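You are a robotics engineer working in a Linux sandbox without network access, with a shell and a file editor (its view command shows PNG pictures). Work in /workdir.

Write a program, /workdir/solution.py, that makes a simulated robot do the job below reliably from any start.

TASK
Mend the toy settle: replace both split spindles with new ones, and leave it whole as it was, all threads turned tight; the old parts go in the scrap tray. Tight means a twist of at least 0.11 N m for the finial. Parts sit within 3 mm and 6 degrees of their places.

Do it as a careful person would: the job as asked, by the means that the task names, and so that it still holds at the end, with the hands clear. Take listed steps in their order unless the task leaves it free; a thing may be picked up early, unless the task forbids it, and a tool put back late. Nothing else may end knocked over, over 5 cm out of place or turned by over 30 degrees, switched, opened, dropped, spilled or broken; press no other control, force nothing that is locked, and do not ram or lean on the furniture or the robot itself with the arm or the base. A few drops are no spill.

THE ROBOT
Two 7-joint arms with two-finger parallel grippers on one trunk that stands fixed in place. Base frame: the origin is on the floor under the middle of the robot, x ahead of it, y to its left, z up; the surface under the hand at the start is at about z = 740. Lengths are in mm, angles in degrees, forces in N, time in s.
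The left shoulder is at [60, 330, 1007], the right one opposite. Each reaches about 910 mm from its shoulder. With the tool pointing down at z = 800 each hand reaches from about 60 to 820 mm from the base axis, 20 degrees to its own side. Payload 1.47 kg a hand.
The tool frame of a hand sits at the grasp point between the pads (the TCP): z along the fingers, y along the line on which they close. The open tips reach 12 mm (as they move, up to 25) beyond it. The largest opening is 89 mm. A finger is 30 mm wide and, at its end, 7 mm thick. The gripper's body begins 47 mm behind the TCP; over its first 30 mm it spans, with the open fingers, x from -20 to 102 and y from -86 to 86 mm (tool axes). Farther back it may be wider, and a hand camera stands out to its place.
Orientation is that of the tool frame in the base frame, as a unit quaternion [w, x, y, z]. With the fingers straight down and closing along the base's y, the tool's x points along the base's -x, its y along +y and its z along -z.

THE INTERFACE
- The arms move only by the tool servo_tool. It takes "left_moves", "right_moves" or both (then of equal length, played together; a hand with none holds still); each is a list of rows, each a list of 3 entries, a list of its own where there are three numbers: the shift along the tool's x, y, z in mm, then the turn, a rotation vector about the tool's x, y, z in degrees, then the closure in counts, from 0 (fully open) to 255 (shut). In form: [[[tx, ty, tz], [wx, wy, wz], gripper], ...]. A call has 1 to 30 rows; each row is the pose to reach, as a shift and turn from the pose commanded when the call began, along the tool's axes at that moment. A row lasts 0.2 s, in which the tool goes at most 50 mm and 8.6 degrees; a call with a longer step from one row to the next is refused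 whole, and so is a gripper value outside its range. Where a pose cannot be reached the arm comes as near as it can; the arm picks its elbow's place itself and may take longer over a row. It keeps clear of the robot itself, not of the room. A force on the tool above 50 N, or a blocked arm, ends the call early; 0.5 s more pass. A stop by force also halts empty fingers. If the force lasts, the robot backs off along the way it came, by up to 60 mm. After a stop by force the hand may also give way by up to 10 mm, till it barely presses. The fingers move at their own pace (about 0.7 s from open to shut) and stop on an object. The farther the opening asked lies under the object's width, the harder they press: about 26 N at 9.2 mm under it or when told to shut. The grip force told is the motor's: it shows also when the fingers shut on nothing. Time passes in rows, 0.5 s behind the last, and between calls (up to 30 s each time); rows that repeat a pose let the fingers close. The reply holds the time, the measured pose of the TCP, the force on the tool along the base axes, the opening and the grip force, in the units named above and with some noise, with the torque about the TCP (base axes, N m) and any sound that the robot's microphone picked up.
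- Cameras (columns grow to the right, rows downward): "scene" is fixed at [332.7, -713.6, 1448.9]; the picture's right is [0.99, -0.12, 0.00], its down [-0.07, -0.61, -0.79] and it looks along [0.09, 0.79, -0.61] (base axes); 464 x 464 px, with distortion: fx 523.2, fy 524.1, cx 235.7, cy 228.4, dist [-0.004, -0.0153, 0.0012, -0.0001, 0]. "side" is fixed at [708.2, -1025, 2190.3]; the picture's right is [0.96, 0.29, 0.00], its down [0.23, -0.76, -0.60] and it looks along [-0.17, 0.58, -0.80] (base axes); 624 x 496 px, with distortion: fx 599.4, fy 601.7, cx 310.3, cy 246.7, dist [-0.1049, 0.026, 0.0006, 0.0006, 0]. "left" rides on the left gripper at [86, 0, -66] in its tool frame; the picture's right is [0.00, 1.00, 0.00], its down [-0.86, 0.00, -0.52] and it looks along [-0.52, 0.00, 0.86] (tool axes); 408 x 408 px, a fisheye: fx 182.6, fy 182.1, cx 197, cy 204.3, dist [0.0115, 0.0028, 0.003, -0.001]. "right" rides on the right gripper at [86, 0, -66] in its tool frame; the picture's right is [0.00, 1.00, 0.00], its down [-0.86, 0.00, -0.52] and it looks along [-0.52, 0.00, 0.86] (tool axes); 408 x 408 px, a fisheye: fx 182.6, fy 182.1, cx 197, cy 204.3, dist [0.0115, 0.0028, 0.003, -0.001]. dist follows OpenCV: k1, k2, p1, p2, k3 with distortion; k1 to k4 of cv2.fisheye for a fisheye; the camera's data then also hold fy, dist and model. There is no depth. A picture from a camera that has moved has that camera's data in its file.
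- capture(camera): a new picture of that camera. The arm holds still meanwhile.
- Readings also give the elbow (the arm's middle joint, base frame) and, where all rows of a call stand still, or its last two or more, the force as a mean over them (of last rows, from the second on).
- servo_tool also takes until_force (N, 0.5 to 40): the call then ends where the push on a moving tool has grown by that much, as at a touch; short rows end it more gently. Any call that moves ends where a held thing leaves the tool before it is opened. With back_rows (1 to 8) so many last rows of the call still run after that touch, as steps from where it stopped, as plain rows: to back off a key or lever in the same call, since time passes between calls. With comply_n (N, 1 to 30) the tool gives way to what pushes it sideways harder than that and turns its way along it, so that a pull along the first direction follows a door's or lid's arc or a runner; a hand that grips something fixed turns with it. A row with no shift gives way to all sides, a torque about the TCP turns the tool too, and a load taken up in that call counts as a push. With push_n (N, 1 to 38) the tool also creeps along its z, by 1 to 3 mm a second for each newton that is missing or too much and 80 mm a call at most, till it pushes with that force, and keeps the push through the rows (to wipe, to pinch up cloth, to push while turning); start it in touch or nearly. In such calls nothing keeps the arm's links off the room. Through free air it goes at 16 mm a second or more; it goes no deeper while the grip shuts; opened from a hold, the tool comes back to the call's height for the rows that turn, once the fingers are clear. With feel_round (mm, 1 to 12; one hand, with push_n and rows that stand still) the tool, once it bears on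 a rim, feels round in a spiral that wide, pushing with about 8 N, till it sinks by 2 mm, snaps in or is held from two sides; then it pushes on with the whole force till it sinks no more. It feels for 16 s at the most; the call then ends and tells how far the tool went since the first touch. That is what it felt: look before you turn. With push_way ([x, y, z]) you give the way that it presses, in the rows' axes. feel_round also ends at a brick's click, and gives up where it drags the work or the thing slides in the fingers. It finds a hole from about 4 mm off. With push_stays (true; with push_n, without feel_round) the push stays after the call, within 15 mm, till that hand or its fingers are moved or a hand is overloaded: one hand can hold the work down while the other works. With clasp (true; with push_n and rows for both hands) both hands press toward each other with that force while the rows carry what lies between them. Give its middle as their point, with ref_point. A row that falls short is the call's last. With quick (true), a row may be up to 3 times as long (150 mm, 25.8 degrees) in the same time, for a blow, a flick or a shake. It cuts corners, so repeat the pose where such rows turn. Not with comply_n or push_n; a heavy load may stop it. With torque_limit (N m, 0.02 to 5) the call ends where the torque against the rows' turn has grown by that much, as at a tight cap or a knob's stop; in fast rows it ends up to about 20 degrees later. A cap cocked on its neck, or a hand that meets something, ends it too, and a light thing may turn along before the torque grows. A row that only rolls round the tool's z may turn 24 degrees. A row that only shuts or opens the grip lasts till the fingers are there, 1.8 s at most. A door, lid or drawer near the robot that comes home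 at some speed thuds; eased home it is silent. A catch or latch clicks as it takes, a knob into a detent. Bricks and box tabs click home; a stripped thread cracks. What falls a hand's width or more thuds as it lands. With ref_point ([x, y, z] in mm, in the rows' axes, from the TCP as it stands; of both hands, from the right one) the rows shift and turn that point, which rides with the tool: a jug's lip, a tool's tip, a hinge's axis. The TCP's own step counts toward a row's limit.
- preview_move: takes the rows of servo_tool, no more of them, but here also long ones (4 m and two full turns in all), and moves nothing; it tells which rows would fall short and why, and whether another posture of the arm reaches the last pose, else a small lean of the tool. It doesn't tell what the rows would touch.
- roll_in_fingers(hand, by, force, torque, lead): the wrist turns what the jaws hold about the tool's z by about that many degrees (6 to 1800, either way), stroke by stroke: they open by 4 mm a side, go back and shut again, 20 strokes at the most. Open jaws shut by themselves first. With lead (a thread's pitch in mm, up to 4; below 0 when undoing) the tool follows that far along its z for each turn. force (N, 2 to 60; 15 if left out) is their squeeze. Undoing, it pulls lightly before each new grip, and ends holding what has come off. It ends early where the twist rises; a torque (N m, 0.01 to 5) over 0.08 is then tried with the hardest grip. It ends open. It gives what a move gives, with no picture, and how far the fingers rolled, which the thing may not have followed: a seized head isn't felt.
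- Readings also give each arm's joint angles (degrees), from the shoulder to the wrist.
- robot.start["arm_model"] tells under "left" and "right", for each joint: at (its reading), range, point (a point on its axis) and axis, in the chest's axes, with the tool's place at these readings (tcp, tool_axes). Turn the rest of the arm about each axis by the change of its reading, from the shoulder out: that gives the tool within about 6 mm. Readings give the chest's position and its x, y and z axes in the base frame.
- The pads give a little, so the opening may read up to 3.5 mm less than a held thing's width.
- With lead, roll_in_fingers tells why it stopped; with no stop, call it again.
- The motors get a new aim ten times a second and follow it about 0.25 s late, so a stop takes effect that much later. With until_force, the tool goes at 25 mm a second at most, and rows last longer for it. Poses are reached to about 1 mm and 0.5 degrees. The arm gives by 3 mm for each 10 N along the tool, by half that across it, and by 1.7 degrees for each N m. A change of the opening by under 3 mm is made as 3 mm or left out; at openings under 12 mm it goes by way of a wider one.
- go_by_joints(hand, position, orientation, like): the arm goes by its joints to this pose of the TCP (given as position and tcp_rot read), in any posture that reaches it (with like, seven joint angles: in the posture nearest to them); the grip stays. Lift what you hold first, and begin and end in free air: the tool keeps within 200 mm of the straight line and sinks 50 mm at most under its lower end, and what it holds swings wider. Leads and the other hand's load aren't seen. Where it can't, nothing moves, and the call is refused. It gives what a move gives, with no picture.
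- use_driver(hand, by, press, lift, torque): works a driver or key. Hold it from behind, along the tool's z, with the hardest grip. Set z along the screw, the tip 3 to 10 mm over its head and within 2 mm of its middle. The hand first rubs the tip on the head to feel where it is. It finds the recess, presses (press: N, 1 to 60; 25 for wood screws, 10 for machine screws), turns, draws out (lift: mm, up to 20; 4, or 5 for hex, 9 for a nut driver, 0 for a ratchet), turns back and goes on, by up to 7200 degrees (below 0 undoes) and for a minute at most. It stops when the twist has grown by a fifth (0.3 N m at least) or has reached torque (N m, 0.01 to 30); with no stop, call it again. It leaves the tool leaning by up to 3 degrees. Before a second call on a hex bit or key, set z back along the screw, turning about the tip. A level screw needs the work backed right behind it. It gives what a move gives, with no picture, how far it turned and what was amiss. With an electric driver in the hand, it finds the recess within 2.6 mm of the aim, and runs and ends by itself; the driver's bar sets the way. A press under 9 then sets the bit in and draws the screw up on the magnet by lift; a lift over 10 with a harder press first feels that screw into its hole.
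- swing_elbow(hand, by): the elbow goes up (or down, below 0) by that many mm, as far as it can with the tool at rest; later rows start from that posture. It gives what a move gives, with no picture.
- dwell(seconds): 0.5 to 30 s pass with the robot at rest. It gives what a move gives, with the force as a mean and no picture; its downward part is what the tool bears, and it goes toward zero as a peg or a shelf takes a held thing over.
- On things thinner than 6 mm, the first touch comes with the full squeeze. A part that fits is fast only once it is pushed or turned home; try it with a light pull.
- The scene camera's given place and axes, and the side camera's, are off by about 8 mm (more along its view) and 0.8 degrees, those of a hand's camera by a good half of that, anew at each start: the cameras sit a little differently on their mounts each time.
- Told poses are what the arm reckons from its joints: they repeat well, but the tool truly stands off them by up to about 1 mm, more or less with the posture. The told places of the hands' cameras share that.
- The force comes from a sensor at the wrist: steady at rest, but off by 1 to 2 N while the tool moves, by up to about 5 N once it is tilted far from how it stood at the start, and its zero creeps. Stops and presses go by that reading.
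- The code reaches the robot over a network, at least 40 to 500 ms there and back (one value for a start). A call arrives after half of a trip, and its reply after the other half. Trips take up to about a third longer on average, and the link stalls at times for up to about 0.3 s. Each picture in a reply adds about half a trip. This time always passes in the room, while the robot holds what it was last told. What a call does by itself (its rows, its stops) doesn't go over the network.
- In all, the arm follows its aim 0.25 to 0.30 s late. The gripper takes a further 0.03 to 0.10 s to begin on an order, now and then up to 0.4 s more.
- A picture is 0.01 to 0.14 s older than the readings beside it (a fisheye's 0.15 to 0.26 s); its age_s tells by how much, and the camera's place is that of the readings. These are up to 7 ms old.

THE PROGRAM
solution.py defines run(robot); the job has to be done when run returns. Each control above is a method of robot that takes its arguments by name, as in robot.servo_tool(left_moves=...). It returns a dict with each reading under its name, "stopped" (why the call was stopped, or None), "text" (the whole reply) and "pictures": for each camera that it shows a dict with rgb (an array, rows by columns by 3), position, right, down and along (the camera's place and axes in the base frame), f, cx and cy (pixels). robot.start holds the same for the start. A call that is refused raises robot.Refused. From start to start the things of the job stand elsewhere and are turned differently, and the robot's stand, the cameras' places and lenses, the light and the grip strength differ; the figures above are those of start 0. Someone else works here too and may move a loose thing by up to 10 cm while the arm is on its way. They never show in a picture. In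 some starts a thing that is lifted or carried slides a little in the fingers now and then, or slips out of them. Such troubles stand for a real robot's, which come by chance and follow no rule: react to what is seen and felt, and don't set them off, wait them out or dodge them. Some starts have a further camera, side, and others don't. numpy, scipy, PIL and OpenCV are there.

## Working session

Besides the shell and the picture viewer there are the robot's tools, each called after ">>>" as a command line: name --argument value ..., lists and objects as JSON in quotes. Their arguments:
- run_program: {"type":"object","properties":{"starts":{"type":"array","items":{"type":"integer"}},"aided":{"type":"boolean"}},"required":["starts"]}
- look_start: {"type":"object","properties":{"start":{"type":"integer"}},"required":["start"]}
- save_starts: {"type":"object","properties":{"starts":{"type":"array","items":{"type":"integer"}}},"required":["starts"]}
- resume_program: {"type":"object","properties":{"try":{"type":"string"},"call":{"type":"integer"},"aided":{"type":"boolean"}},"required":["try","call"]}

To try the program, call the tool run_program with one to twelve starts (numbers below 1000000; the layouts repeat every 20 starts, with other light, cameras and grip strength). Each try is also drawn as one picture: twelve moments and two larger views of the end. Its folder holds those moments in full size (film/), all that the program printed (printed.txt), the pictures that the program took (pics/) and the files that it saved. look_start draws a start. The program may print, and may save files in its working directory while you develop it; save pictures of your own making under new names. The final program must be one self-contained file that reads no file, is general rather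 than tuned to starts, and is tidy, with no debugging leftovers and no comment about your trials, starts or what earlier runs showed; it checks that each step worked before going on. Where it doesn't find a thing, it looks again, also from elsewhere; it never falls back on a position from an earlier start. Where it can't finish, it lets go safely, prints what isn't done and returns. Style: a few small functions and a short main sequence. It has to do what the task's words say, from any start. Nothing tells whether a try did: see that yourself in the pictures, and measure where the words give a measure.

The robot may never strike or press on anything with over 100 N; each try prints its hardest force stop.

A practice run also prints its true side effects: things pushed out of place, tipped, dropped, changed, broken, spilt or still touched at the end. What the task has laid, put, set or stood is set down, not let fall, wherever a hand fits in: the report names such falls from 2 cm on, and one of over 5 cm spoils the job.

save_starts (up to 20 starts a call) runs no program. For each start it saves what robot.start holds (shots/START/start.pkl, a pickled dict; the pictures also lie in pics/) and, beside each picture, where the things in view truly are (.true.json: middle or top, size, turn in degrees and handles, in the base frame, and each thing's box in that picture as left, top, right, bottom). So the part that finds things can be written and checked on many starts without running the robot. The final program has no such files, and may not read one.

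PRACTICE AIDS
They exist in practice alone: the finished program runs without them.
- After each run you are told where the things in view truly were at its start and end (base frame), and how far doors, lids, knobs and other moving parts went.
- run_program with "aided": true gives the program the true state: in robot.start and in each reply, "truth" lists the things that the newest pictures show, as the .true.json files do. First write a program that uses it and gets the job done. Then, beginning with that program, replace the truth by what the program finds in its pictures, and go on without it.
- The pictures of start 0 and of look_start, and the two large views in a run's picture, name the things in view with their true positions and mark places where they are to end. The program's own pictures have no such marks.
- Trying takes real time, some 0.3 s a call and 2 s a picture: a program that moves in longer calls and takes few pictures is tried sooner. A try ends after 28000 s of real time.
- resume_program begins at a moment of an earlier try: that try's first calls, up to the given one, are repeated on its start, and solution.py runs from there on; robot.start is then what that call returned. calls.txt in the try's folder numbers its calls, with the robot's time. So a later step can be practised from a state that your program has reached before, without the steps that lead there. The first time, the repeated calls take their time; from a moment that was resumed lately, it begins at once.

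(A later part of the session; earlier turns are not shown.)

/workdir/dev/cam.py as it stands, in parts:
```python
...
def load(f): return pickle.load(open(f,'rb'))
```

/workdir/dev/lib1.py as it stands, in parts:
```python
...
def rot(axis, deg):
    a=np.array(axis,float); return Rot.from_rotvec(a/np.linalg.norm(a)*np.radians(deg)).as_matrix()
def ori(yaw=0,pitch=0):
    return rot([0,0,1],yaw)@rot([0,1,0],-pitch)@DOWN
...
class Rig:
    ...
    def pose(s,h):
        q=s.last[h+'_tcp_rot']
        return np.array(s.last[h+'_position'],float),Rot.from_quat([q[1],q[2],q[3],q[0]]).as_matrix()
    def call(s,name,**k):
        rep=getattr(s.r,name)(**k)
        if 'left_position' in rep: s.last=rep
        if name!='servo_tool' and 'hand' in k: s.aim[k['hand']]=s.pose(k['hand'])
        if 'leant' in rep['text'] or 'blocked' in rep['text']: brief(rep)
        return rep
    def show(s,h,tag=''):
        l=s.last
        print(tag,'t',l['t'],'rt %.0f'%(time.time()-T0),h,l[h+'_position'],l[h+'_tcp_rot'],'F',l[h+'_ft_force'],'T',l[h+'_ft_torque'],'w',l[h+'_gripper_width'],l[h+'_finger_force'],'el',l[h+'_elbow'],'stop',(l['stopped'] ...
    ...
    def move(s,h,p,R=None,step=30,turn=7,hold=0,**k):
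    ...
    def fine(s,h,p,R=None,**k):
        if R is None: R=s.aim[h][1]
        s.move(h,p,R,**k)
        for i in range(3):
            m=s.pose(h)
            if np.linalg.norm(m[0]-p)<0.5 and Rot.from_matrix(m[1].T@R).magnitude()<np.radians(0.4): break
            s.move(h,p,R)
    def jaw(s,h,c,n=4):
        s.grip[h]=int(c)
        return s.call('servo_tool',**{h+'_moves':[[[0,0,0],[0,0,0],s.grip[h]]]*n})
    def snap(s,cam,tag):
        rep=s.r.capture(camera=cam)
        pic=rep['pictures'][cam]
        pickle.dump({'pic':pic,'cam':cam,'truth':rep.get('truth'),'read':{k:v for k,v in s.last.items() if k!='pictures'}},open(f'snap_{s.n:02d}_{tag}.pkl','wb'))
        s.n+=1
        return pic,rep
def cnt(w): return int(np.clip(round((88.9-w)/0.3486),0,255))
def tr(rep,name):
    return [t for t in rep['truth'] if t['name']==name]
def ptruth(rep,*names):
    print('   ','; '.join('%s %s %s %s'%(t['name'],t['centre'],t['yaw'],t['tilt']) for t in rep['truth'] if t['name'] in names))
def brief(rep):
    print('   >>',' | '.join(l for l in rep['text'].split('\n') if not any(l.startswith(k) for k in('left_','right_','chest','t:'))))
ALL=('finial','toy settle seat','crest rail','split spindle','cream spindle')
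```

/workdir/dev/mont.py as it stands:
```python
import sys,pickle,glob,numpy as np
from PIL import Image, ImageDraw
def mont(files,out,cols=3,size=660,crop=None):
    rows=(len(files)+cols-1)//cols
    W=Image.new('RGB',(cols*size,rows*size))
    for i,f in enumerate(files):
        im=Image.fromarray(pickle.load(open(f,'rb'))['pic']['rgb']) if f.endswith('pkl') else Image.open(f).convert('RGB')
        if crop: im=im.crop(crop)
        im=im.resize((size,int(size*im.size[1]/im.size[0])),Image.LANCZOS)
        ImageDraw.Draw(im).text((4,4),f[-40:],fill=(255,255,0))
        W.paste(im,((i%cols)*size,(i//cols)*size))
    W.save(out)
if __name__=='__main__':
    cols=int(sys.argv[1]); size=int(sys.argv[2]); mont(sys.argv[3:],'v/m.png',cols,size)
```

View /workdir/v/m.png

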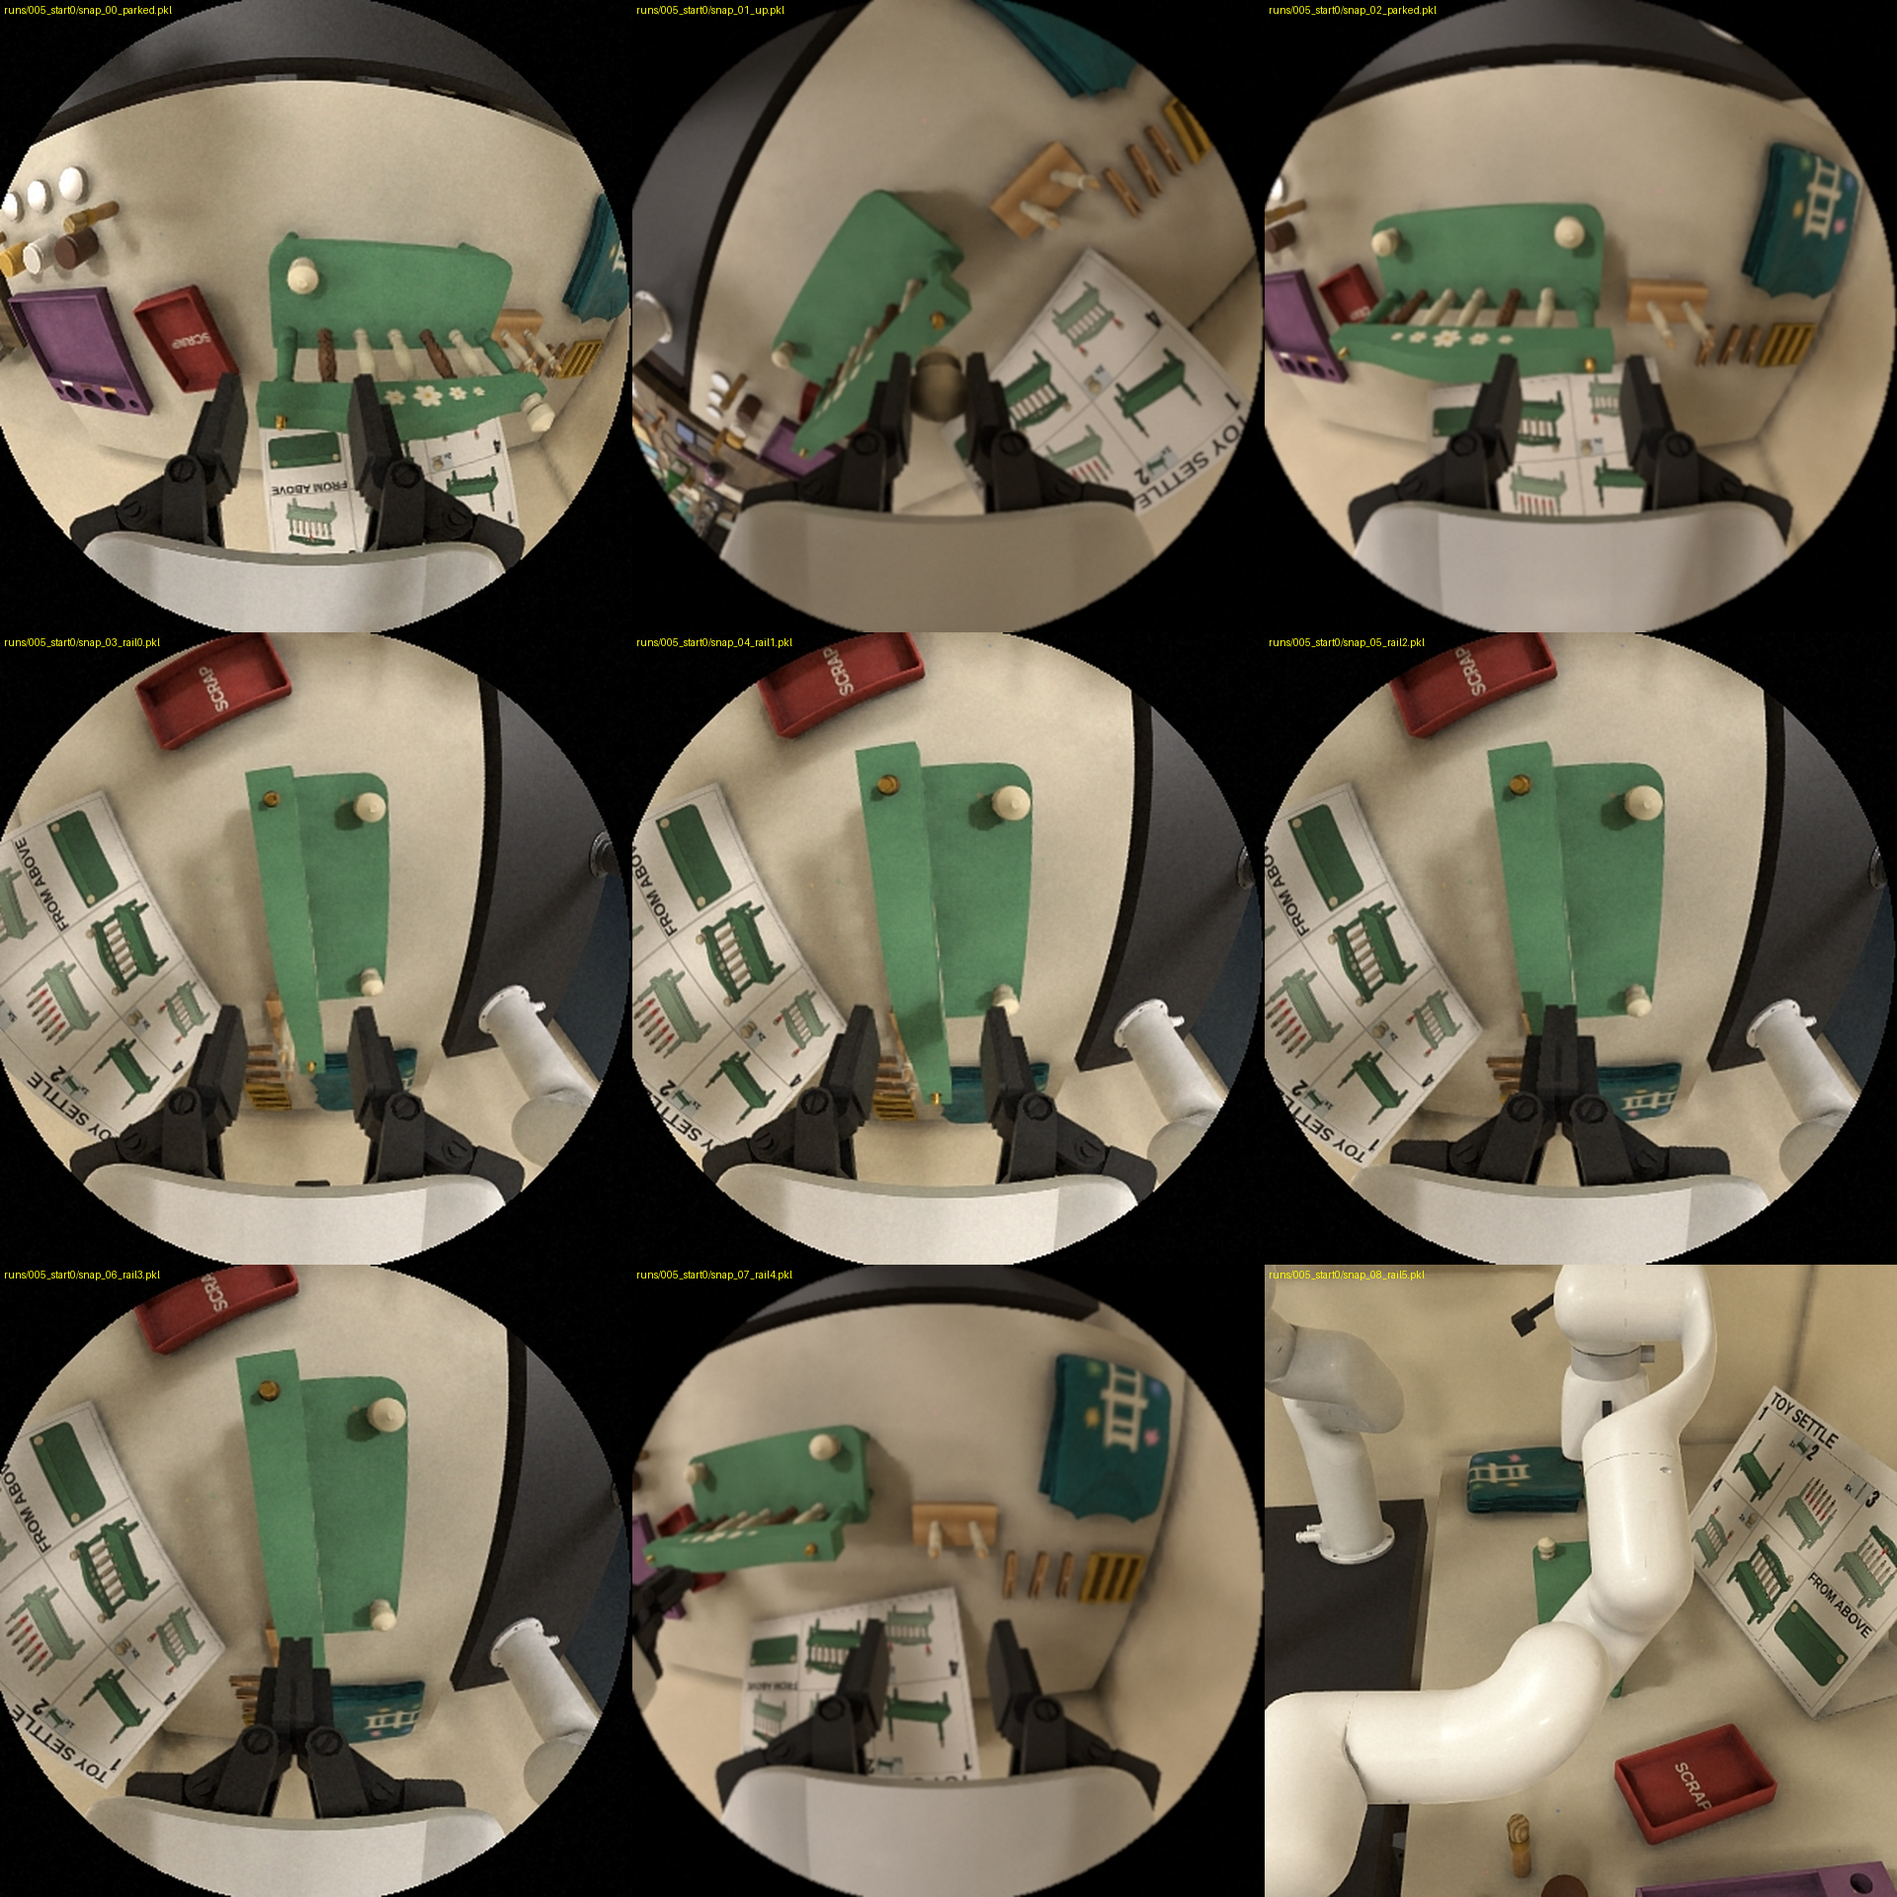

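```bash
cd /workdir/dev; cat > kin.py <<'EOF'
import numpy as np,pickle
from scipy.spatial.transform import Rotation as Rot
from scipy.optimize import least_squares
from lib1 import ori,rot
AM=pickle.load(open('../shots/0/start.pkl','rb'))['arm_model']
def fk(h,q):
    m=AM[h]; R=np.eye(3); t=np.zeros(3); pts=[]
    for i in range(7):
        p=R@np.array(m['point'][i])+t; a=R@np.array(m['axis'][i]); pts.append(p)
        Q=rot(a,q[i]-m['at'][i]); R=Q@R; t=Q@(t-p)+p
    o=np.array([0,0,1007])
    return R@np.array(m['tcp'])+t+o,R@np.array(m['tool_axes']).T,np.array(pts)+o
def ik(h,p,R,q0=None):
    q0=np.array(AM[h]['at'] if q0 is None else q0,float)
    def f(q):
        a,B,pts=fk(h,q)
        return np.r_[a-p,300*Rot.from_matrix(B.T@R).as_rotvec(),0.05*q[2]]
    q=least_squares(f,q0).x
    return q,np.linalg.norm(f(q)[:6]),fk(h,q)[2][3]
if __name__=='__main__':
    np.set_printoptions(precision=0,suppress=True)
    for h,p,y,pt in [('left',[446,148,966],0,0),('left',[446,248,966],0,0),('left',[446,40,940],90,0),('left',[270,40,772],90,0),('left',[370,140,772],90,0),('left',[546,40,940],90,0),
        ('left',[490,295,830],30,0),('left',[540,401,830],30,0),('left',[590,295,830],30,0),('left',[490,295,815],0,45),('left',[502,401,815],0,45),('left',[446,-32,880],0,45),('left',[546,-32,890],0,0),('left',[446,176,880],0,45),
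        ('right',[446,-32,880],0,45),('right',[446,176,880],0,45),('right',[496,176,880],0,45),('right',[546,76,880],0,45),('right',[517,-221,775],0,-45),('right',[674,-229,775],0,-45),('right',[674,-229,775],-180,45),('right',[606,-134,775],35,-45),
        ('right',[400,-130,900],70,20),('right',[400,-130,900],-90,-40),('right',[400,-130,900],-290,20),('right',[446,-68,966],0,0),('right',[446,32,966],0,0)]:
        q0=np.array(AM[h]['at']);q0[6]+=y*(1 if h=='left' else -1)
        q,e,el=ik(h,np.array(p),ori(y,pt),q0)
        print(h,p,y,pt,q,round(e,1),el)
EOF
python3 kin.py; cat ../runs/005_start0/calls.txt | sed -n 46,90p | tr '\n' ';'
```

```text
left [446, 148, 966] 0 0 [  25.   -8.   -0.  126.   -0.   62. -155.] 0.0 [  71.  325. 1304.]
left [446, 248, 966] 0 0 [  12.  -14.    0.  132.   -0.   62. -168.] 0.0 [  40.  334. 1304.]
left [446, 40, 940] 90 0 [ 37.   4.   0. 117.  -0.  59. -53.] 0.0 [ 118.  286. 1296.]
left [270, 40, 772] 90 0 [ 54.   3.   0. 152.  -0.  25. -36.] 0.0 [ 100.  275. 1297.]
left [370, 140, 772] 90 0 [ 31.   4.  -0. 151.  -0.  25. -58.] 0.0 [ 121.  292. 1296.]
left [546, 40, 940] 90 0 [ 31.  20.  -0.  96.  -0.  64. -59.] 0.0 [ 187.  254. 1265.]
left [490, 295, 830] 30 0 [   5.    5.   -0.  136.   -0.   39. -145.] 0.0 [ 139.  324. 1294.]
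left [540, 401, 830] 30 0 [  -8.   14.   -0.  124.   -0.   42. -158.] 0.0 [ 181.  348. 1279.]
left [590, 295, 830] 30 0 [   4.   21.   -0.  113.   -0.   46. -146.] 0.0 [ 216.  320. 1261.]
left [490, 295, 815] 0 45 [   7. -176.    0.  241.   -5.   71. -173.] 0.0 [-11. 339. 718.]
left [502, 401, 815] 0 45 [ -14. -181.   -0.  244.   10.   73. -193.] 0.0 [ 13. 318. 713.]
left [446, -32, 880] 0 45 [ 51.   9.  -0. 131. -78.  34. -64.] 0.0 [ 120.  255. 1289.]
left [546, -32, 890] 0 0 [  37.   30.    0.   89.   -0.   61. -143.] 0.0 [ 214.  215. 1234.]
left [446, 176, 880] 0 45 [ -46.  -36.   67.  165.  -43.  -18. -104.] 0.1 [ -11.  185. 1257.]
right [446, -32, 880] 0 45 [ 44.   1.   0. 141. -85.  30. -62.] 0.0 [ 101. -290. 1299.]
right [446, 176, 880] 0 45 [ 62.  28.   0. 104. -64.  44. -71.] 0.0 [ 145. -168. 1242.]
right [496, 176, 880] 0 45 [ 58.  32.  -0.  98. -63.  42. -76.] 0.0 [ 167. -162. 1228.]
right [546, 76, 880] 0 45 [ 46.  24.   0. 110. -73.  32. -74.] 0.0 [ 177. -211. 1253.]
right [517, -221, 775] 0 -45 [  10.   53.   -0.   74.    7.   98. -172.] 0.0 [ 321. -286. 1143.]
right [674, -229, 775] 0 -45 [   6.   79.    7.   23.    0.  114. -170.] 72.2 [ 356. -295. 1012.]
right [674, -229, 775] -180 45 [  6.  79.   7.  23.   0. 114.  10.] 72.2 [ 356. -295. 1012.]
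right [606, -134, 775] 35 -45 [  26.   80.  -10.   23.   -1.  117. -195.] 36.4 [ 332. -208. 1008.]
right [400, -130, 900] 70 20 [  26.  -17.    0.  151.   25.   34. -244.] 0.0 [  26. -346. 1302.]
right [400, -130, 900] -90 -40 [  14.  -13.   -0.  149.   56.   49. -117.] 0.0 [  48. -333. 1304.]
right [400, -130, 900] -290 20 [ 26. -17.  -0. 151.  25.  34. 116.] 0.0 [  26. -346. 1302.]
right [446, -68, 966] 0 0 [  34.   -0.   -0.  118.   -0.   63. -146.] 0.0 [ 102. -302. 1300.]
right [446, 32, 966] 0 0 [  43.   11.    0.  103.   -0.   66. -137.] 0.0 [ 140. -255. 1284.]
46 271.2 s servo_tool;47 273.1 s servo_tool;48 275.1 s servo_tool;49 277.0 s servo_tool;50 278.6 s servo_tool;51 278.8 s capture;52 281.0 s servo_tool;53 282.3 s swing_elbow;54 284.6 s servo_tool;55 286.5 s servo_tool;56 288.1 s servo_tool;57 289.0 s servo_tool;58 289.9 s servo_tool;59 290.8 s servo_tool;60 357.8 s roll_in_fingers;61 432.6 s roll_in_fingers;62 464.1 s roll_in_fingers;63 465.6 s servo_tool;64 465.8 s capture;65 468.1 s servo_tool;66 469.8 s servo_tool;67 472.0 s servo_tool;68 473.7 s servo_tool;69 475.8 s servo_tool;70 475.9 s capture;71 477.7 s servo_tool;72 481.0 s servo_tool;73 481.2 s capture;74 482.3 s servo_tool;75 483.2 s servo_tool;76 484.1 s servo_tool;77 484.9 s servo_tool;78 485.1 s capture;79 487.0 s servo_tool;80 487.2 s capture;81 490.6 s servo_tool;82 492.8 s servo_tool;83 494.7 s servo_tool;84 496.4 s servo_tool;85 498.1 s servo_tool;86 501.3 s servo_tool;87 501.4 s capture;88 501.7 s capture;89 501.9 s capture;
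```

```bash
cd /workdir; cat >> dev/lib1.py <<'EOF'
def roll(g,h,deg,**k):
    """pure roll about tool z"""
    n=max(1,int(np.ceil(abs(deg)/23.5)))
    rep=g.call('servo_tool',**{h+'_moves':[[[0,0,0],[0,0,deg*i/n],g.grip[h]] for i in range(1,n+1)]},**k)
    p,R=g.aim[h]; g.aim[h]=(p,R@rot([0,0,1],deg)) if not rep['stopped'] else g.pose(h)
    if 'short' in rep['text']: brief(rep); g.aim[h]=g.pose(h)
    return rep
def settle_true(rep):
    P=np.array([t['centre'][:2] for t in rep['truth'] if 'spindle' in t['name'] and abs(t['centre'][2]-867)<2])
    s=tr(rep,'toy settle seat')[0]; yaw=s['yaw']+90
    B=rot([0,0,1],yaw); c=np.array(s['centre'][:2]+[0])+B@[36,0,0]
    k=np.round((P-c[:2])@B[:2,1]/36)*36
    c[:2]=np.mean(np.vstack([P-k[:,None]*B[:2,1],c[:2]]),0)
    return c,yaw,B
def J(g,h): print('    J',g.last[h+'_joint angles'],'el',g.last[h+'_elbow'])
EOF
cat > dev/e5.py <<'EOF'
def run(robot):
    g=Rig(robot)
    h='left'
    J(g,h); g.call('swing_elbow',hand=h,by=100); J(g,h)
    roll(g,h,-90); J(g,h)
    g.move(h,[444,42,1030],ori(90)); J(g,h)
    c,yaw,B=settle_true(g.snap(h,'rail0')[1]); print(c,yaw)
    g.fine(h,c+[0,0,942],ori(yaw+90),step=15); g.snap(h,'rail1'); g.show(h)
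    g.jaw(h,255); g.show(h,'grip rail');  g.snap(h,'rail2')
    for dz in (3,8,16,25,40,60):
        g.move(h,c+[0,0,942+dz],step=3,hold=2); g.show(h,'lift')
    ptruth(g.snap(h,'rail3')[1],*ALL)
    g.move('right',[370,-150,960],ori(0)); g.snap('right','rail4'); g.snap('scene','rail5')
    g.move('right',[400,-250,1050],ori(0))
    g.move(h,[270,42,1000]); g.move(h,[270,42,785]); J(g,h)
    g.move(h,[270,42,760],step=2,until_force=3); g.show(h,'set rail')
    g.jaw(h,cnt(45)); g.move(h,[270,42,900]); ptruth(g.snap(h,'railparked')[1],*ALL)
    g.move(h,[400,100,1030]); g.snap(h,'open')
    g.move(h,[470,290,1050]); J(g,h)
    h='right'
    roll(g,h,180); J(g,h)
    g.jaw(h,cnt(26))
    g.move(h,[400,-60,1000],ori(-180,0)); J(g,h)
    c,yaw,B=settle_true(g.snap(h,'old0')[1]); print(c,yaw)
    R=ori(yaw-180,-62); s=c+B@[0,-72,0]+[0,0,872]
    g.move(h,s-R[:,2]*70,R); J(g,h); g.show(h); g.snap(h,'old1')
    g.fine(h,s-R[:,2]*12,R,step=12); g.snap(h,'old2'); g.snap('scene','old2')
    g.jaw(h,255); g.show(h,'grip')
    p=g.aim[h][0]
    for dz in (3,8,16,40):
        g.move(h,p+[0,0,dz],step=3,hold=2); g.show(h,'lift')
    ptruth(g.snap(h,'old3')[1],*ALL); g.snap('left','old3')
    g.move(h,p+[-40,0,100]); J(g,h)
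    R=ori(-180+15,10)
    g.move(h,[517,-221,960],R); J(g,h); rep=g.snap(h,'old4')[1]; ptruth(rep,'split spindle')
    q=np.array([517,-221,0])+rot([0,0,1],15)@[0,-16,0]
    g.move(h,q+[0,0,790]);J(g,h)
    g.move(h,q+[0,0,760],step=2,until_force=3); g.show(h,'set')
    ptruth(g.snap(h,'old5')[1],'split spindle')
    g.jaw(h,cnt(28)); g.move(h,q+[0,0,900]); ptruth(g.snap(h,'old6')[1],'split spindle')
EOF
cat dev/lib1.py dev/e5.py > solution.py
```

```text
(no output)
```

>>> resume_program --try "005_start0" --call 71 --aided true

```text
start 0: the program did not end by itself; ended at 28366 s after 25770 calls; force stops 0; side effects: none; picture: runs/006_start0/film.png
truly, at the start (base frame, mm): toy settle seat middle [410.0, 40.0, 841.0], turned -90.0 degrees; cream spindle middle [446.0, 112.0, 867.0], turned -90.0 degrees; cream spindle middle [490.0, 295.0, 805.0], turned -90.0 degrees; cream spindle middle [446.0, 40.0, 867.0], turned -90.0 degrees; cream spindle middle [446.0, 4.0, 867.0], turned -90.0 degrees; cream spindle middle [490.0, 245.0, 805.0], turned -90.0 degrees; crest rail middle [446.0, 40.0, 928.0], turned -90.0 degrees; finial middle [446.0, 148.0, 950.0], turned -90.0 degrees; finial middle [446.0, -68.0, 950.0], turned -90.0 degrees; split spindle middle [446.0, 76.0, 867.0], turned -90.0 degrees; split spindle middle [446.0, -32.0, 867.0], turned -90.0 degrees; scrap top [517.0, -221.0, 745.0], turned -75.0 degrees; stubby wax brush middle [315.0, -300.0, 783.0], turned -90.0 degrees; spindle block middle [490.0, 270.0, 753.0], turned -90.0 degrees; scrap tray middle [517.0, -221.0, 755.0], turned -75.0 degrees
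truly, at the end (base frame, mm): toy settle seat middle [408.0, 42.0, 841.0], turned -90.0 degrees; cream spindle middle [444.0, 113.0, 867.0], turned -90.0 degrees; cream spindle middle [490.0, 295.0, 805.0], turned -90.0 degrees; cream spindle middle [444.0, 41.0, 867.0], turned -90.0 degrees; cream spindle middle [444.0, 5.0, 867.0], turned -90.0 degrees; cream spindle middle [490.0, 245.0, 805.0], turned -90.0 degrees; crest rail middle [444.0, 42.0, 928.0], turned -90.0 degrees; finial middle [374.0, 134.0, 844.0], turned 83.0 degrees; finial middle [374.0, -52.0, 844.0], turned 89.0 degrees; split spindle middle [444.0, 77.0, 867.0], turned -90.0 degrees; split spindle middle [444.0, -30.0, 867.0], turned -90.0 degrees; scrap top [517.0, -221.0, 745.0], turned -75.0 degrees; stubby wax brush middle [315.0, -300.0, 783.0], turned -90.0 degrees; spindle block middle [490.0, 270.0, 753.0], turned -90.0 degrees; brown wax pot middle [355.0, -360.0, 766.0], turned -90.0 degrees; scrap tray middle [517.0, -221.0, 755.0], turned -75.0 degrees
    J [-71.3, -43.4, 59.3, 116.6, 36.2, 89.6, 158.8] el [43.8, 143.0, 1238.0]
    J [-50.9, -27.1, 50.5, 118.4, 21.1, 80.6, 172.3] el [26.1, 224.1, 1283.0]
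   >> left hand out of reach, approached as far as the arm can: row 3 (row 3: the arm would meet the robot's body; short by 0.0 mm and 16.0 degrees) | left joints allow a turn about the tool's z of: [360.0, 0.0]
    J [-129.5, -103.6, 26.6, 108.9, 81.4, 154.2, 175.2] el [266.0, 117.0, 984.1]
    J [-129.5, -103.5, 26.6, 108.9, 81.3, 154.3, 175.2] el [266.0, 117.0, 984.1]
[444.          41.33333333   0.        ] 0.0
 t 485.4 rt 343 left [450.9, 249.0, 1049.3] [-0.004, -0.429, 0.903, 0.0] F [0.2, -0.1, -0.6] T [0.02, 0.04, 0.02] w 45.1 0.2 el [270.1, 121.2, 980.8] stop 
grip rail t 487.4 rt 345 left [450.9, 249.0, 1049.4] [-0.004, -0.433, 0.901, 0.0] F [0.1, 0.1, -0.6] T [-0.02, 0.02, 0.01] w 0.0 21.2 el [270.0, 119.9, 981.1] stop
```

```bash
cd /workdir; R=$(ls -d runs/* | tail -1); cut -c1-520 $R/printed.txt;  python3 dev/mont.py 4 490 $(ls $R/snap*.pkl | tail -16)
```

```text
    J [-71.3, -43.4, 59.3, 116.6, 36.2, 89.6, 158.8] el [43.8, 143.0, 1238.0]
    J [-50.9, -27.1, 50.5, 118.4, 21.1, 80.6, 172.3] el [26.1, 224.1, 1283.0]
   >> left hand out of reach, approached as far as the arm can: row 3 (row 3: the arm would meet the robot's body; short by 0.0 mm and 16.0 degrees) | left joints allow a turn about the tool's z of: [360.0, 0.0]
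    J [-129.5, -103.6, 26.6, 108.9, 81.4, 154.2, 175.2] el [266.0, 117.0, 984.1]
    J [-129.5, -103.5, 26.6, 108.9, 81.3, 154.3, 175.2] el [266.0, 117.0, 984.1]
[444.          41.33333333   0.        ] 0.0
 t 485.4 rt 343 left [450.9, 249.0, 1049.3] [-0.004, -0.429, 0.903, 0.0] F [0.2, -0.1, -0.6] T [0.02, 0.04, 0.02] w 45.1 0.2 el [270.1, 121.2, 980.8] stop 
grip rail t 487.4 rt 345 left [450.9, 249.0, 1049.4] [-0.004, -0.433, 0.901, 0.0] F [0.1, 0.1, -0.6] T [-0.02, 0.02, 0.01] w 0.0 21.2 el [270.0, 119.9, 981.1] stop 
```

View /workdir/v/m.png

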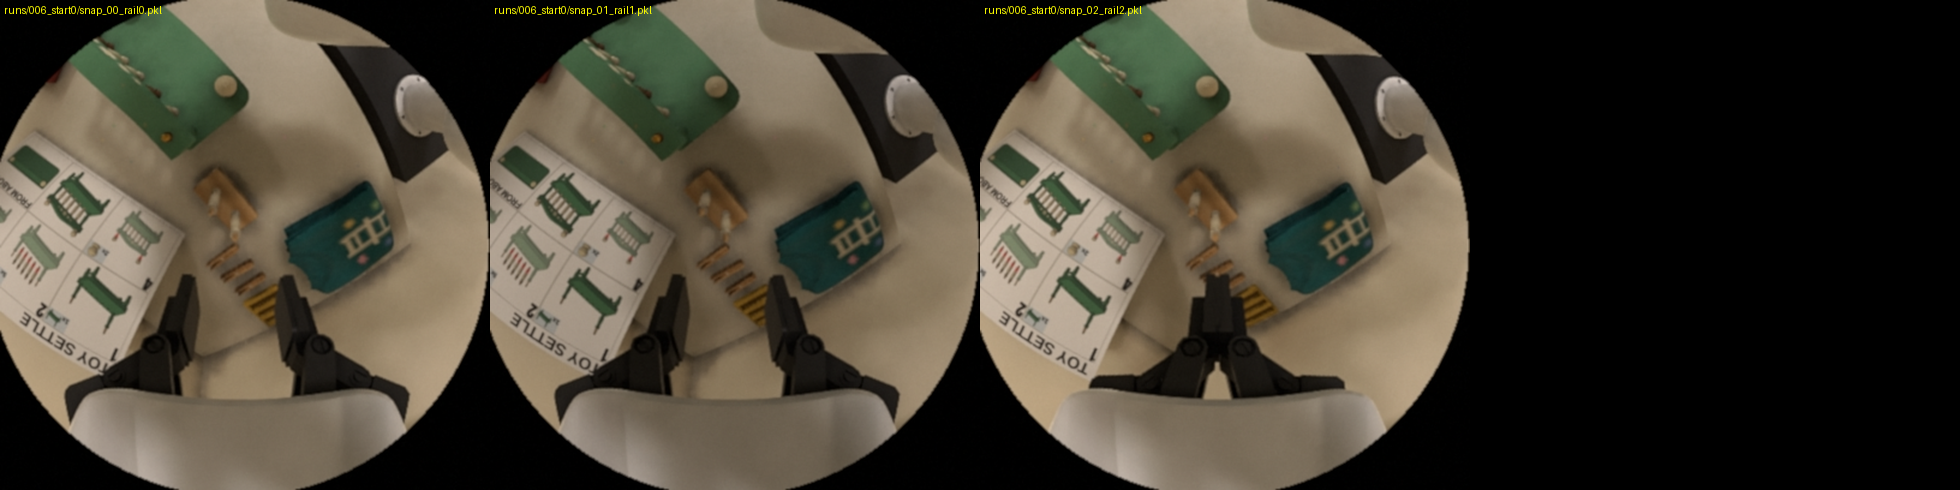

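```bash
cd /workdir; rm -rf runs/006_start0/pics; cat > dev/motion.py <<'EOF'
import numpy as np, cv2
from scipy.spatial.transform import Rotation

DOWN = np.diag([-1.0, 1.0, -1.0])
UP = np.array([0.0, 0.0, 1.0])
SHUT = 255


class Trouble(Exception):
    """A step did not work out."""


def vec(*a):
    return np.array(a, float)


def turn(rotvec):
    """Rotation matrix of a rotation vector in degrees."""
    return Rotation.from_rotvec(np.radians(rotvec)).as_matrix()


def turn_of(matrix):
    return np.degrees(Rotation.from_matrix(matrix).as_rotvec())


def heading(matrix):
    return np.degrees(np.arctan2(matrix[1, 0], matrix[0, 0]))


def wrap(angle, period=360.0):
    return (angle + period / 2) % period - period / 2


def attitude(yaw, pitch=0.0):
    """Fingers down; at yaw 0 the camera is on the robot's side; pitch leans the fingers away from it."""
    return turn([0, 0, yaw]) @ turn([0, -pitch, 0]) @ DOWN


def lean_and_yaw(matrix):
    axis = np.cross(-UP, matrix[:, 2])
    size = np.linalg.norm(axis)
    lean = axis / (size + 1e-12) * np.degrees(np.arctan2(size, -matrix[2, 2]))
    return lean, heading(turn(-lean) @ matrix @ DOWN)


class Hand:
    """One arm: its readings, its commanded pose and its moves in the base frame."""

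    def __init__(self, robot, side):
        self.robot, self.side = robot, side
        self.sign = 1 if side == "left" else -1
        self.shoulder = np.add(robot.start["arm_model"][side]["point"][0], robot.start["chest position"])
        self.reply = robot.start
        self.aim = self.pose()
        self.closure = 0
        self.mount = np.zeros(6)

    def read(self, name):
        return self.reply[f"{self.side}_{name}"]

    def pose(self):
        w, x, y, z = self.read("tcp_rot")
        return vec(*self.read("position")), Rotation.from_quat([x, y, z, w]).as_matrix()

    def yaw(self):
        """The tool's yaw, counted through the wrist's whole range."""
        j = self.read("joint angles")
        rough = j[6] + 180 - j[0] - j[2] * np.cos(np.radians(j[1])) + j[4] * np.cos(np.radians(j[5]))
        return self.sign * rough + wrap(lean_and_yaw(self.aim[1])[1] - self.sign * rough)

    def bearing(self, point):
        return np.degrees(np.arctan2(point[1] - self.shoulder[1], point[0] - self.shoulder[0]))

    def servo(self, rows, **options):
        """Plays rows of (shift, turn[, closure]); returns why it stopped, or None."""
        rows = [[[float(v) for v in r[0]], [float(v) for v in r[1]], int(r[2] if len(r) > 2 else self.closure)]
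                for r in rows]
        self.reply = self.robot.servo_tool(**{f"{self.side}_moves": rows}, **options)
        self.closure = rows[-1][2]
        place, axes = self.aim
        place, axes = place + axes @ rows[-1][0], axes @ turn(rows[-1][1])
        now, now_axes = self.pose()
        miss = turn_of(axes.T @ now_axes)
        if self.reply["stopped"] or "push_n" in options or np.linalg.norm(now - place) > 3 or np.linalg.norm(miss) > 2:
            self.aim = now, now_axes
        else:
            self.aim = (place + now) / 2, axes @ turn(miss / 2)
        return self.reply["stopped"]

    def command(self, name, **arguments):
        self.reply = getattr(self.robot, name)(hand=self.side, **arguments)
        self.aim = self.pose()
        return self.reply["stopped"]

    def roll(self, angle):
        count = int(np.ceil(abs(angle) / 23.5))
        return self.servo([((0, 0, 0), (0, 0, angle * i / count)) for i in range(1, count + 1)])

    def rows_to(self, place, axes, step):
        start, start_axes = self.aim
        shift, change = start_axes.T @ (place - start), turn_of(start_axes.T @ axes)
        count = int(np.ceil(max(np.linalg.norm(shift) / step, np.linalg.norm(change) / 8, 1)))
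        count = min(count, 30)
        return [(shift * i / count, change * i / count) for i in range(1, count + 1)]

    def go(self, place, axes=None, step=45, within=3.0):
        """Goes straight to a pose, rolling the way that the wrist's range allows, and checks the arrival."""
        place = vec(*place)
        axes = self.aim[1] if axes is None else axes
        bearing = self.bearing(place)
        spin = bearing + self.sign * (self.sign * (lean_and_yaw(axes)[1] - bearing) % 360) - self.yaw()
        stopped = self.roll(-spin) if abs(spin) > 25 else None
        for attempt in range(4):
            stopped = stopped or self.servo(self.rows_to(place, axes, step))
            if stopped:
                raise Trouble(f"the {self.side} hand was stopped on its way: {stopped}")
            now, now_axes = self.pose()
            miss, skew = np.linalg.norm(now - place), np.linalg.norm(turn_of(now_axes.T @ axes))
            if miss < within and skew < max(within * 0.7, 0.45):
                return
        if miss > 3 or skew > 2:
            raise Trouble(f"the {self.side} hand did not reach {np.round(place)}")

    def shift(self, by, **options):
        self.go(self.aim[0] + by, **options)

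    def touch(self, by, force=3.0, step=2.0):
        """Moves by this much at most; True if it met something."""
        return bool(self.servo(self.rows_to(self.aim[0] + by, self.aim[1], step), until_force=force))

    def open(self, width):
        self.servo([((0, 0, 0), (0, 0, 0), closure_for(width))])

    def shut(self):
        self.servo([((0, 0, 0), (0, 0, 0), SHUT)] * 2)
        return self.read("gripper_width")


def closure_for(width):
    return int(np.clip(round((88.9 - width) / 0.3486), 0, SHUT))
EOF
cat > dev/debug.py <<'EOF'

import time as _time, pickle as _pickle
class Guard:
    """development wrapper: watchdog, log, saved pictures"""
    def __init__(s,robot,calls=500,secs=1200):
        s._r=robot; s._n=0; s._t0=_time.time(); s._calls=calls; s._secs=secs; s.Refused=robot.Refused; s.k=0; s.tag=''
        s.start=dict(robot.start)
        if 'left_position' not in s.start: s.start.update(robot.dwell(seconds=0.5))
        if 'arm_model' not in s.start: s.start['arm_model']={'left':{'point':[[60,330,0]]},'right':{'point':[[60,-330,0]]}}
        s.last=s.start; s.log=open('log.txt','w')
    def __getattr__(s,name):
        f=getattr(s._r,name)
        def call(**k):
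            s._n+=1
            if s._n>s._calls or _time.time()-s._t0>s._secs: raise SystemExit('watchdog')
            rep=f(**k)
            if name=='capture':
                _pickle.dump({'pic':rep['pictures'][k['camera']],'cam':k['camera'],'truth':rep.get('truth'),'read':{a:b for a,b in s.last.items() if a!='pictures'}},open(f'snap_{s.k:03d}_{s.tag}.pkl','wb'))
                s.log.write(f'{s._n} capture {k["camera"]} snap_{s.k:03d}_{s.tag}\n'); s.k+=1; s.truth=rep.get('truth')
            elif 'left_position' in rep:
                s.last=rep
                for h in ('left','right'):
                    if h+'_moves' in k or k.get('hand')==h or name=='dwell':
                        extra=' | '.join(l for l in rep['text'].split('\n') if not any(l.startswith(x) for x in('left_','right_','chest','t:','left joints allow','right joints allow')))
                        opts={a:b for a,b in k.items() if not a.endswith('_moves') and a!='hand'}
                        s.log.write(f"{s._n} {name[:5]} {opts or ''} t={rep['t']} rt={_time.time()-s._t0:.0f} {h[0]} {rep[h+'_position']} q{rep[h+'_tcp_rot']} F{rep[h+'_ft_force']} T{rep[h+'_ft_torque']} w{rep[h+'_gripper_width']}/{rep[h+'_finger_force']} el{rep[h+'_elbow']} J{rep[h+'_joint angles']} {extra}\n")
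            s.log.flush()
            return rep
        return call
def snap(robot,cam,tag):
    robot.tag=tag; return robot.capture(camera=cam)
def tr(rep,name): return [t for t in rep['truth'] if t['name']==name]
def ptruth(rep,*names):
    print('   ','; '.join('%s %s %s %s'%(t['name'][:8],t['centre'],t['yaw'],t['tilt']) for t in rep['truth'] if t['name'] in names))
ALL=('finial','toy settle seat','crest rail','split spindle','cream spindle')
def settle_true(rep):
    P=np.array([t['centre'][:2] for t in rep['truth'] if 'spindle' in t['name'] and abs(t['centre'][2]-867)<2])
    s=tr(rep,'toy settle seat')[0]; yaw=s['yaw']+90
    B=turn([0,0,yaw]); c=np.array(s['centre'][:2]+[0])+B@[36,0,0]
    k=np.round((P-c[:2])@B[:2,1]/36)*36
    c[:2]=np.mean(np.vstack([P-k[:,None]*B[:2,1],c[:2]]),0)
    return c,yaw,B
def show(h,tag=''):
    print(tag,'t',h.reply['t'],h.read('position'),'F',h.read('ft_force'),'T',h.read('ft_torque'),'w',h.read('gripper_width'),h.read('finger_force'),'el',h.read('elbow'),'J',h.read('joint angles'),(h.reply['stopped'] or '')[:60])
def hands(robot):
    L,R=Hand(robot,'left'),Hand(robot,'right')
    for h in (L,R): h.closure=255 if h.read('finger_force')>5 else closure_for(h.read('gripper_width'))
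    return L,R
EOF
cat > dev/e5.py <<'EOF'
def run(robot):
    r=Guard(robot,200,700); L,R=hands(r)
    print(L.yaw(),R.yaw())
    L.go([451,250,1050],attitude(90)); show(L)
    L.command('swing_elbow',by=100); show(L)
    L.go([444,42,1030],attitude(90)); show(L)
    c,yaw,B=settle_true(snap(r,'left','rail0')); print(c,yaw)
    L.go(c+[0,0,942],attitude(yaw+90),step=20,within=.5); snap(r,'left','rail1')
    L.shut(); show(L,'grip rail');  snap(r,'left','rail2')
    for dz in (3,8,16,25,60):
        L.go(c+[0,0,942+dz],step=4); show(L,'lift')
    ptruth(snap(r,'left','rail3'),*ALL)
    R.go([370,-170,960],attitude(0)); snap(r,'right','rail4')
    R.go([400,-250,1050],attitude(0))
    L.go([270,42,1000]); L.go([270,42,785]); L.touch([0,0,-25]); show(L,'set rail')
    L.open(45); L.go([270,42,900]); ptruth(snap(r,'left','railparked'),*ALL)
    L.go([400,100,1030]); snap(r,'left','open')
    L.go([470,290,1050]); show(L)
    R.open(26)
    for n,y in enumerate((-72,36)):
        R.go([400,-30+y,1010],attitude(-180,0)); show(R)
        c,yaw,B=settle_true(snap(r,'right','old0')); print(c,yaw)
        A=attitude(yaw-180,-62); s=c+B@[0,y,0]+[0,0,872]
        R.go(s-A[:,2]*70+[0,0,20],A); show(R); snap(r,'right','old1')
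        R.go(s-A[:,2]*50,A)
        R.go(s-A[:,2]*12,A,step=12,within=.5); snap(r,'right','old2')
        R.shut(); show(R,'grip')
        for dz in (3,5,8,24):
            R.shift([0,0,dz],step=4); show(R,'lift')
        ptruth(snap(r,'right','old3'),*ALL)
        if n==0: snap(r,'left','old3')
        R.shift([-40,0,70])
        R.go([517,-221,980],attitude(-180+15,10)); show(R); ptruth(snap(r,'right','old4'),'split spindle')
        q=np.array([517,-221,0])+turn([0,0,15])@[0,-16+32*n,0]
        R.go(q+[0,0,790]); R.touch([0,0,-30]); show(R,'set')
        ptruth(snap(r,'right','old5'),'split spindle')
        R.open(26); R.go(q+[0,0,900]); ptruth(snap(r,'right','old6'),'split spindle')
        R.go(q+[0,0,1010])
    R.go([400,-250,1050],attitude(-180))
EOF
cat dev/motion.py dev/debug.py dev/e5.py > solution.py; python3 -m pyflakes solution.py 2>/dev/null; python3 -c "import solution"
```

```text
(no output)
```

>>> resume_program --try "005_start0" --call 71 --aided true

```text
start 0: the program ran to its end; ended at 576 s after 81 calls; force stops 0; side effects: none; picture: runs/007_start0/film.png
truly, at the start (base frame, mm): toy settle seat middle [410.0, 40.0, 841.0], turned -90.0 degrees; cream spindle middle [446.0, 112.0, 867.0], turned -90.0 degrees; cream spindle middle [490.0, 295.0, 805.0], turned -90.0 degrees; cream spindle middle [446.0, 40.0, 867.0], turned -90.0 degrees; cream spindle middle [446.0, 4.0, 867.0], turned -90.0 degrees; cream spindle middle [490.0, 245.0, 805.0], turned -90.0 degrees; crest rail middle [446.0, 40.0, 928.0], turned -90.0 degrees; finial middle [446.0, 148.0, 950.0], turned -90.0 degrees; finial middle [446.0, -68.0, 950.0], turned -90.0 degrees; split spindle middle [446.0, 76.0, 867.0], turned -90.0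 degrees; split spindle middle [446.0, -32.0, 867.0], turned -90.0 degrees; scrap top [517.0, -221.0, 745.0], turned -75.0 degrees; stubby wax brush middle [315.0, -300.0, 783.0], turned -90.0 degrees; spindle block middle [490.0, 270.0, 753.0], turned -90.0 degrees; scrap tray middle [517.0, -221.0, 755.0], turned -75.0 degrees
truly, at the end (base frame, mm): toy settle seat middle [410.0, 37.0, 841.0], turned -89.0 degrees; cream spindle middle [445.0, 109.0, 867.0], turned -89.0 degrees; cream spindle middle [490.0, 295.0, 805.0], turned -90.0 degrees; cream spindle middle [446.0, 37.0, 867.0], turned -89.0 degrees; cream spindle middle [446.0, 1.0, 867.0], turned -89.0 degrees; cream spindle middle [490.0, 245.0, 805.0], turned -90.0 degrees; crest rail middle [269.0, 43.0, 760.0], turned -90.0 degrees; finial middle [375.0, 126.0, 844.0], turned 84.0 degrees; finial middle [378.0, -57.0, 844.0], turned 90.0 degrees; split spindle middle [509.0, -204.0, 753.0], turned -74.0 degrees; split spindle middle [517.0, -236.0, 752.0], turned -75.0 degrees; scrap top [517.0, -221.0, 745.0], turned -75.0 degrees; stubby wax brush middle [315.0, -300.0, 783.0], turned -90.0 degrees; spindle block middle [490.0, 270.0, 753.0], turned -90.0 degrees; brown wax pot middle [355.0, -360.0, 766.0], turned -90.0 degrees; scrap tray middle [517.0, -221.0, 755.0], turned -75.0 degrees
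-18.0, 50.3, 9.5] stopped in row 9 (right hand): the force on the tool changed
    split sp [444.0, 77.0, 867.0] -90.0 0; split sp [515.0, -239.0, 764.0] -75.0 72
    split sp [444.0, 77.0, 867.0] -90.0 0; split sp [517.0, -236.0, 753.0] -75.0 90
 t 545.1 [400.6, 6.3, 1010.0] F [-0.3, 0.5, 0.1] T [-0.1, -0.07, -0.01] w 26.2 0.0 el [101.1, -293.1, 1300.0] J [-2.2, 0.7, 47.1, 109.2, -0.6, 70.5, 44.9] 
[444.   41.2   0. ] 0.0
 t 547.8 [383.0, 77.1, 924.5] F [-0.6, 0.1, 0.0] T [-0.02, -0.07, -0.02] w 26.2 0.0 el [-49.0, -188.9, 1245.1] J [-35.3, -34.4, 96.8, 134.0, -57.2, 27.3, 120.2] 
grip t 555.6 [433.3, 77.2, 877.9] F [-0.2, 1.2, 0.1] T [0.01, -0.08, -0.04] w 14.7 25.8 el [-38.1, -126.0, 1201.1] J [-51.3, -46.1, 104.4, 130.0, -58.9, 14.3, 126.3] 
lift t 556.5 [433.5, 77.0, 881.0] F [-0.5, 0.8, 0.3] T [-0.02, -0.05, -0.05] w 14.7 25.7 el [-36.8, -128.0, 1203.0] J [-51.1, -45.5, 104.2, 130.0, -58.8, 14.8, 125.7] 
lift t 557.5 [433.2, 77.1, 885.8] F [-0.2, 0.6, -0.4] T [-0.06, -0.11, -0.09] w 14.7 25.8 el [-35.1, -133.0, 1209.1] J [-51.0, -44.0, 104.1, 129.9, -59.9, 15.9, 125.7] 
lift t 558.6 [433.5, 77.0, 893.8] F [-1.1, 0.3, -0.1] T [-0.04, -0.1, -0.05] w 14.7 25.7 el [-33.9, -138.0, 1214.1] J [-50.2, -42.6, 103.3, 130.0, -59.7, 16.7, 124.4] 
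lift t 560.7 [433.3, 76.7, 917.9] F [-1.0, 0.2, -0.1] T [-0.03, -0.09, -0.04] w 14.7 26.2 el [-30.9, -154.1, 1229.0] J [-47.5, -38.8, 100.4, 130.3, -59.1, 19.2, 120.5] 
    toy sett [408.0, 41.0, 841.0] -90.0 0; cream sp [444.0, 113.0, 867.0] -90.0 0; cream sp [490.0, 295.0, 805.0] -90.0 0; cream sp [444.0, 41.0, 867.0] -90.0 0; cream sp [444.0, 5.0, 867.0] -90.0 0; cream sp [490.0, 245.0, 805.0] -90.0 0; crest ra [269.0, 43.0, 760.0] -90.0 0; finial [374.0, 134.0, 844.0] 83.0 0; finial [374.0, -52.0, 844.0] 89.0 0; split sp [444.0, 77.0, 908.0] -90.0 0; split sp [517.0, -236.0, 753.0] -75.0 90
 t 564.6 [517.2, -220.6, 981.2] F [0.0, 0.7, 0.4] T [-0.11, -0.03, 0.01] w 14.7 26.1 el [148.9, -313.1, 1291.1] J [5.8, 7.6, 8.3, 103.9, -1.3, 78.4, -0.8] 
    split sp [511.0, -223.0, 968.0] -75.0 72; split sp [517.0, -236.0, 753.0] -75.0 90
set t 568.9 [512.9, -206.1, 777.6] F [-0.5, 0.6, 0.6] T [-0.11, -0.08, 0.01] w 14.7 25.7 el [223.0, -301.0, 1255.1] J [7.7, 23.6, 8.0, 118.4, -4.4, 48.2, 3.3] stopped in row 9 (right hand): the force on the tool changed
    split sp [507.0, -208.0, 765.0] -75.0 72; split sp [517.0, -236.0, 753.0] -75.0 90
    split sp [509.0, -204.0, 753.0] -74.0 90; split sp [517.0, -236.0, 752.0] -75.0 90
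```

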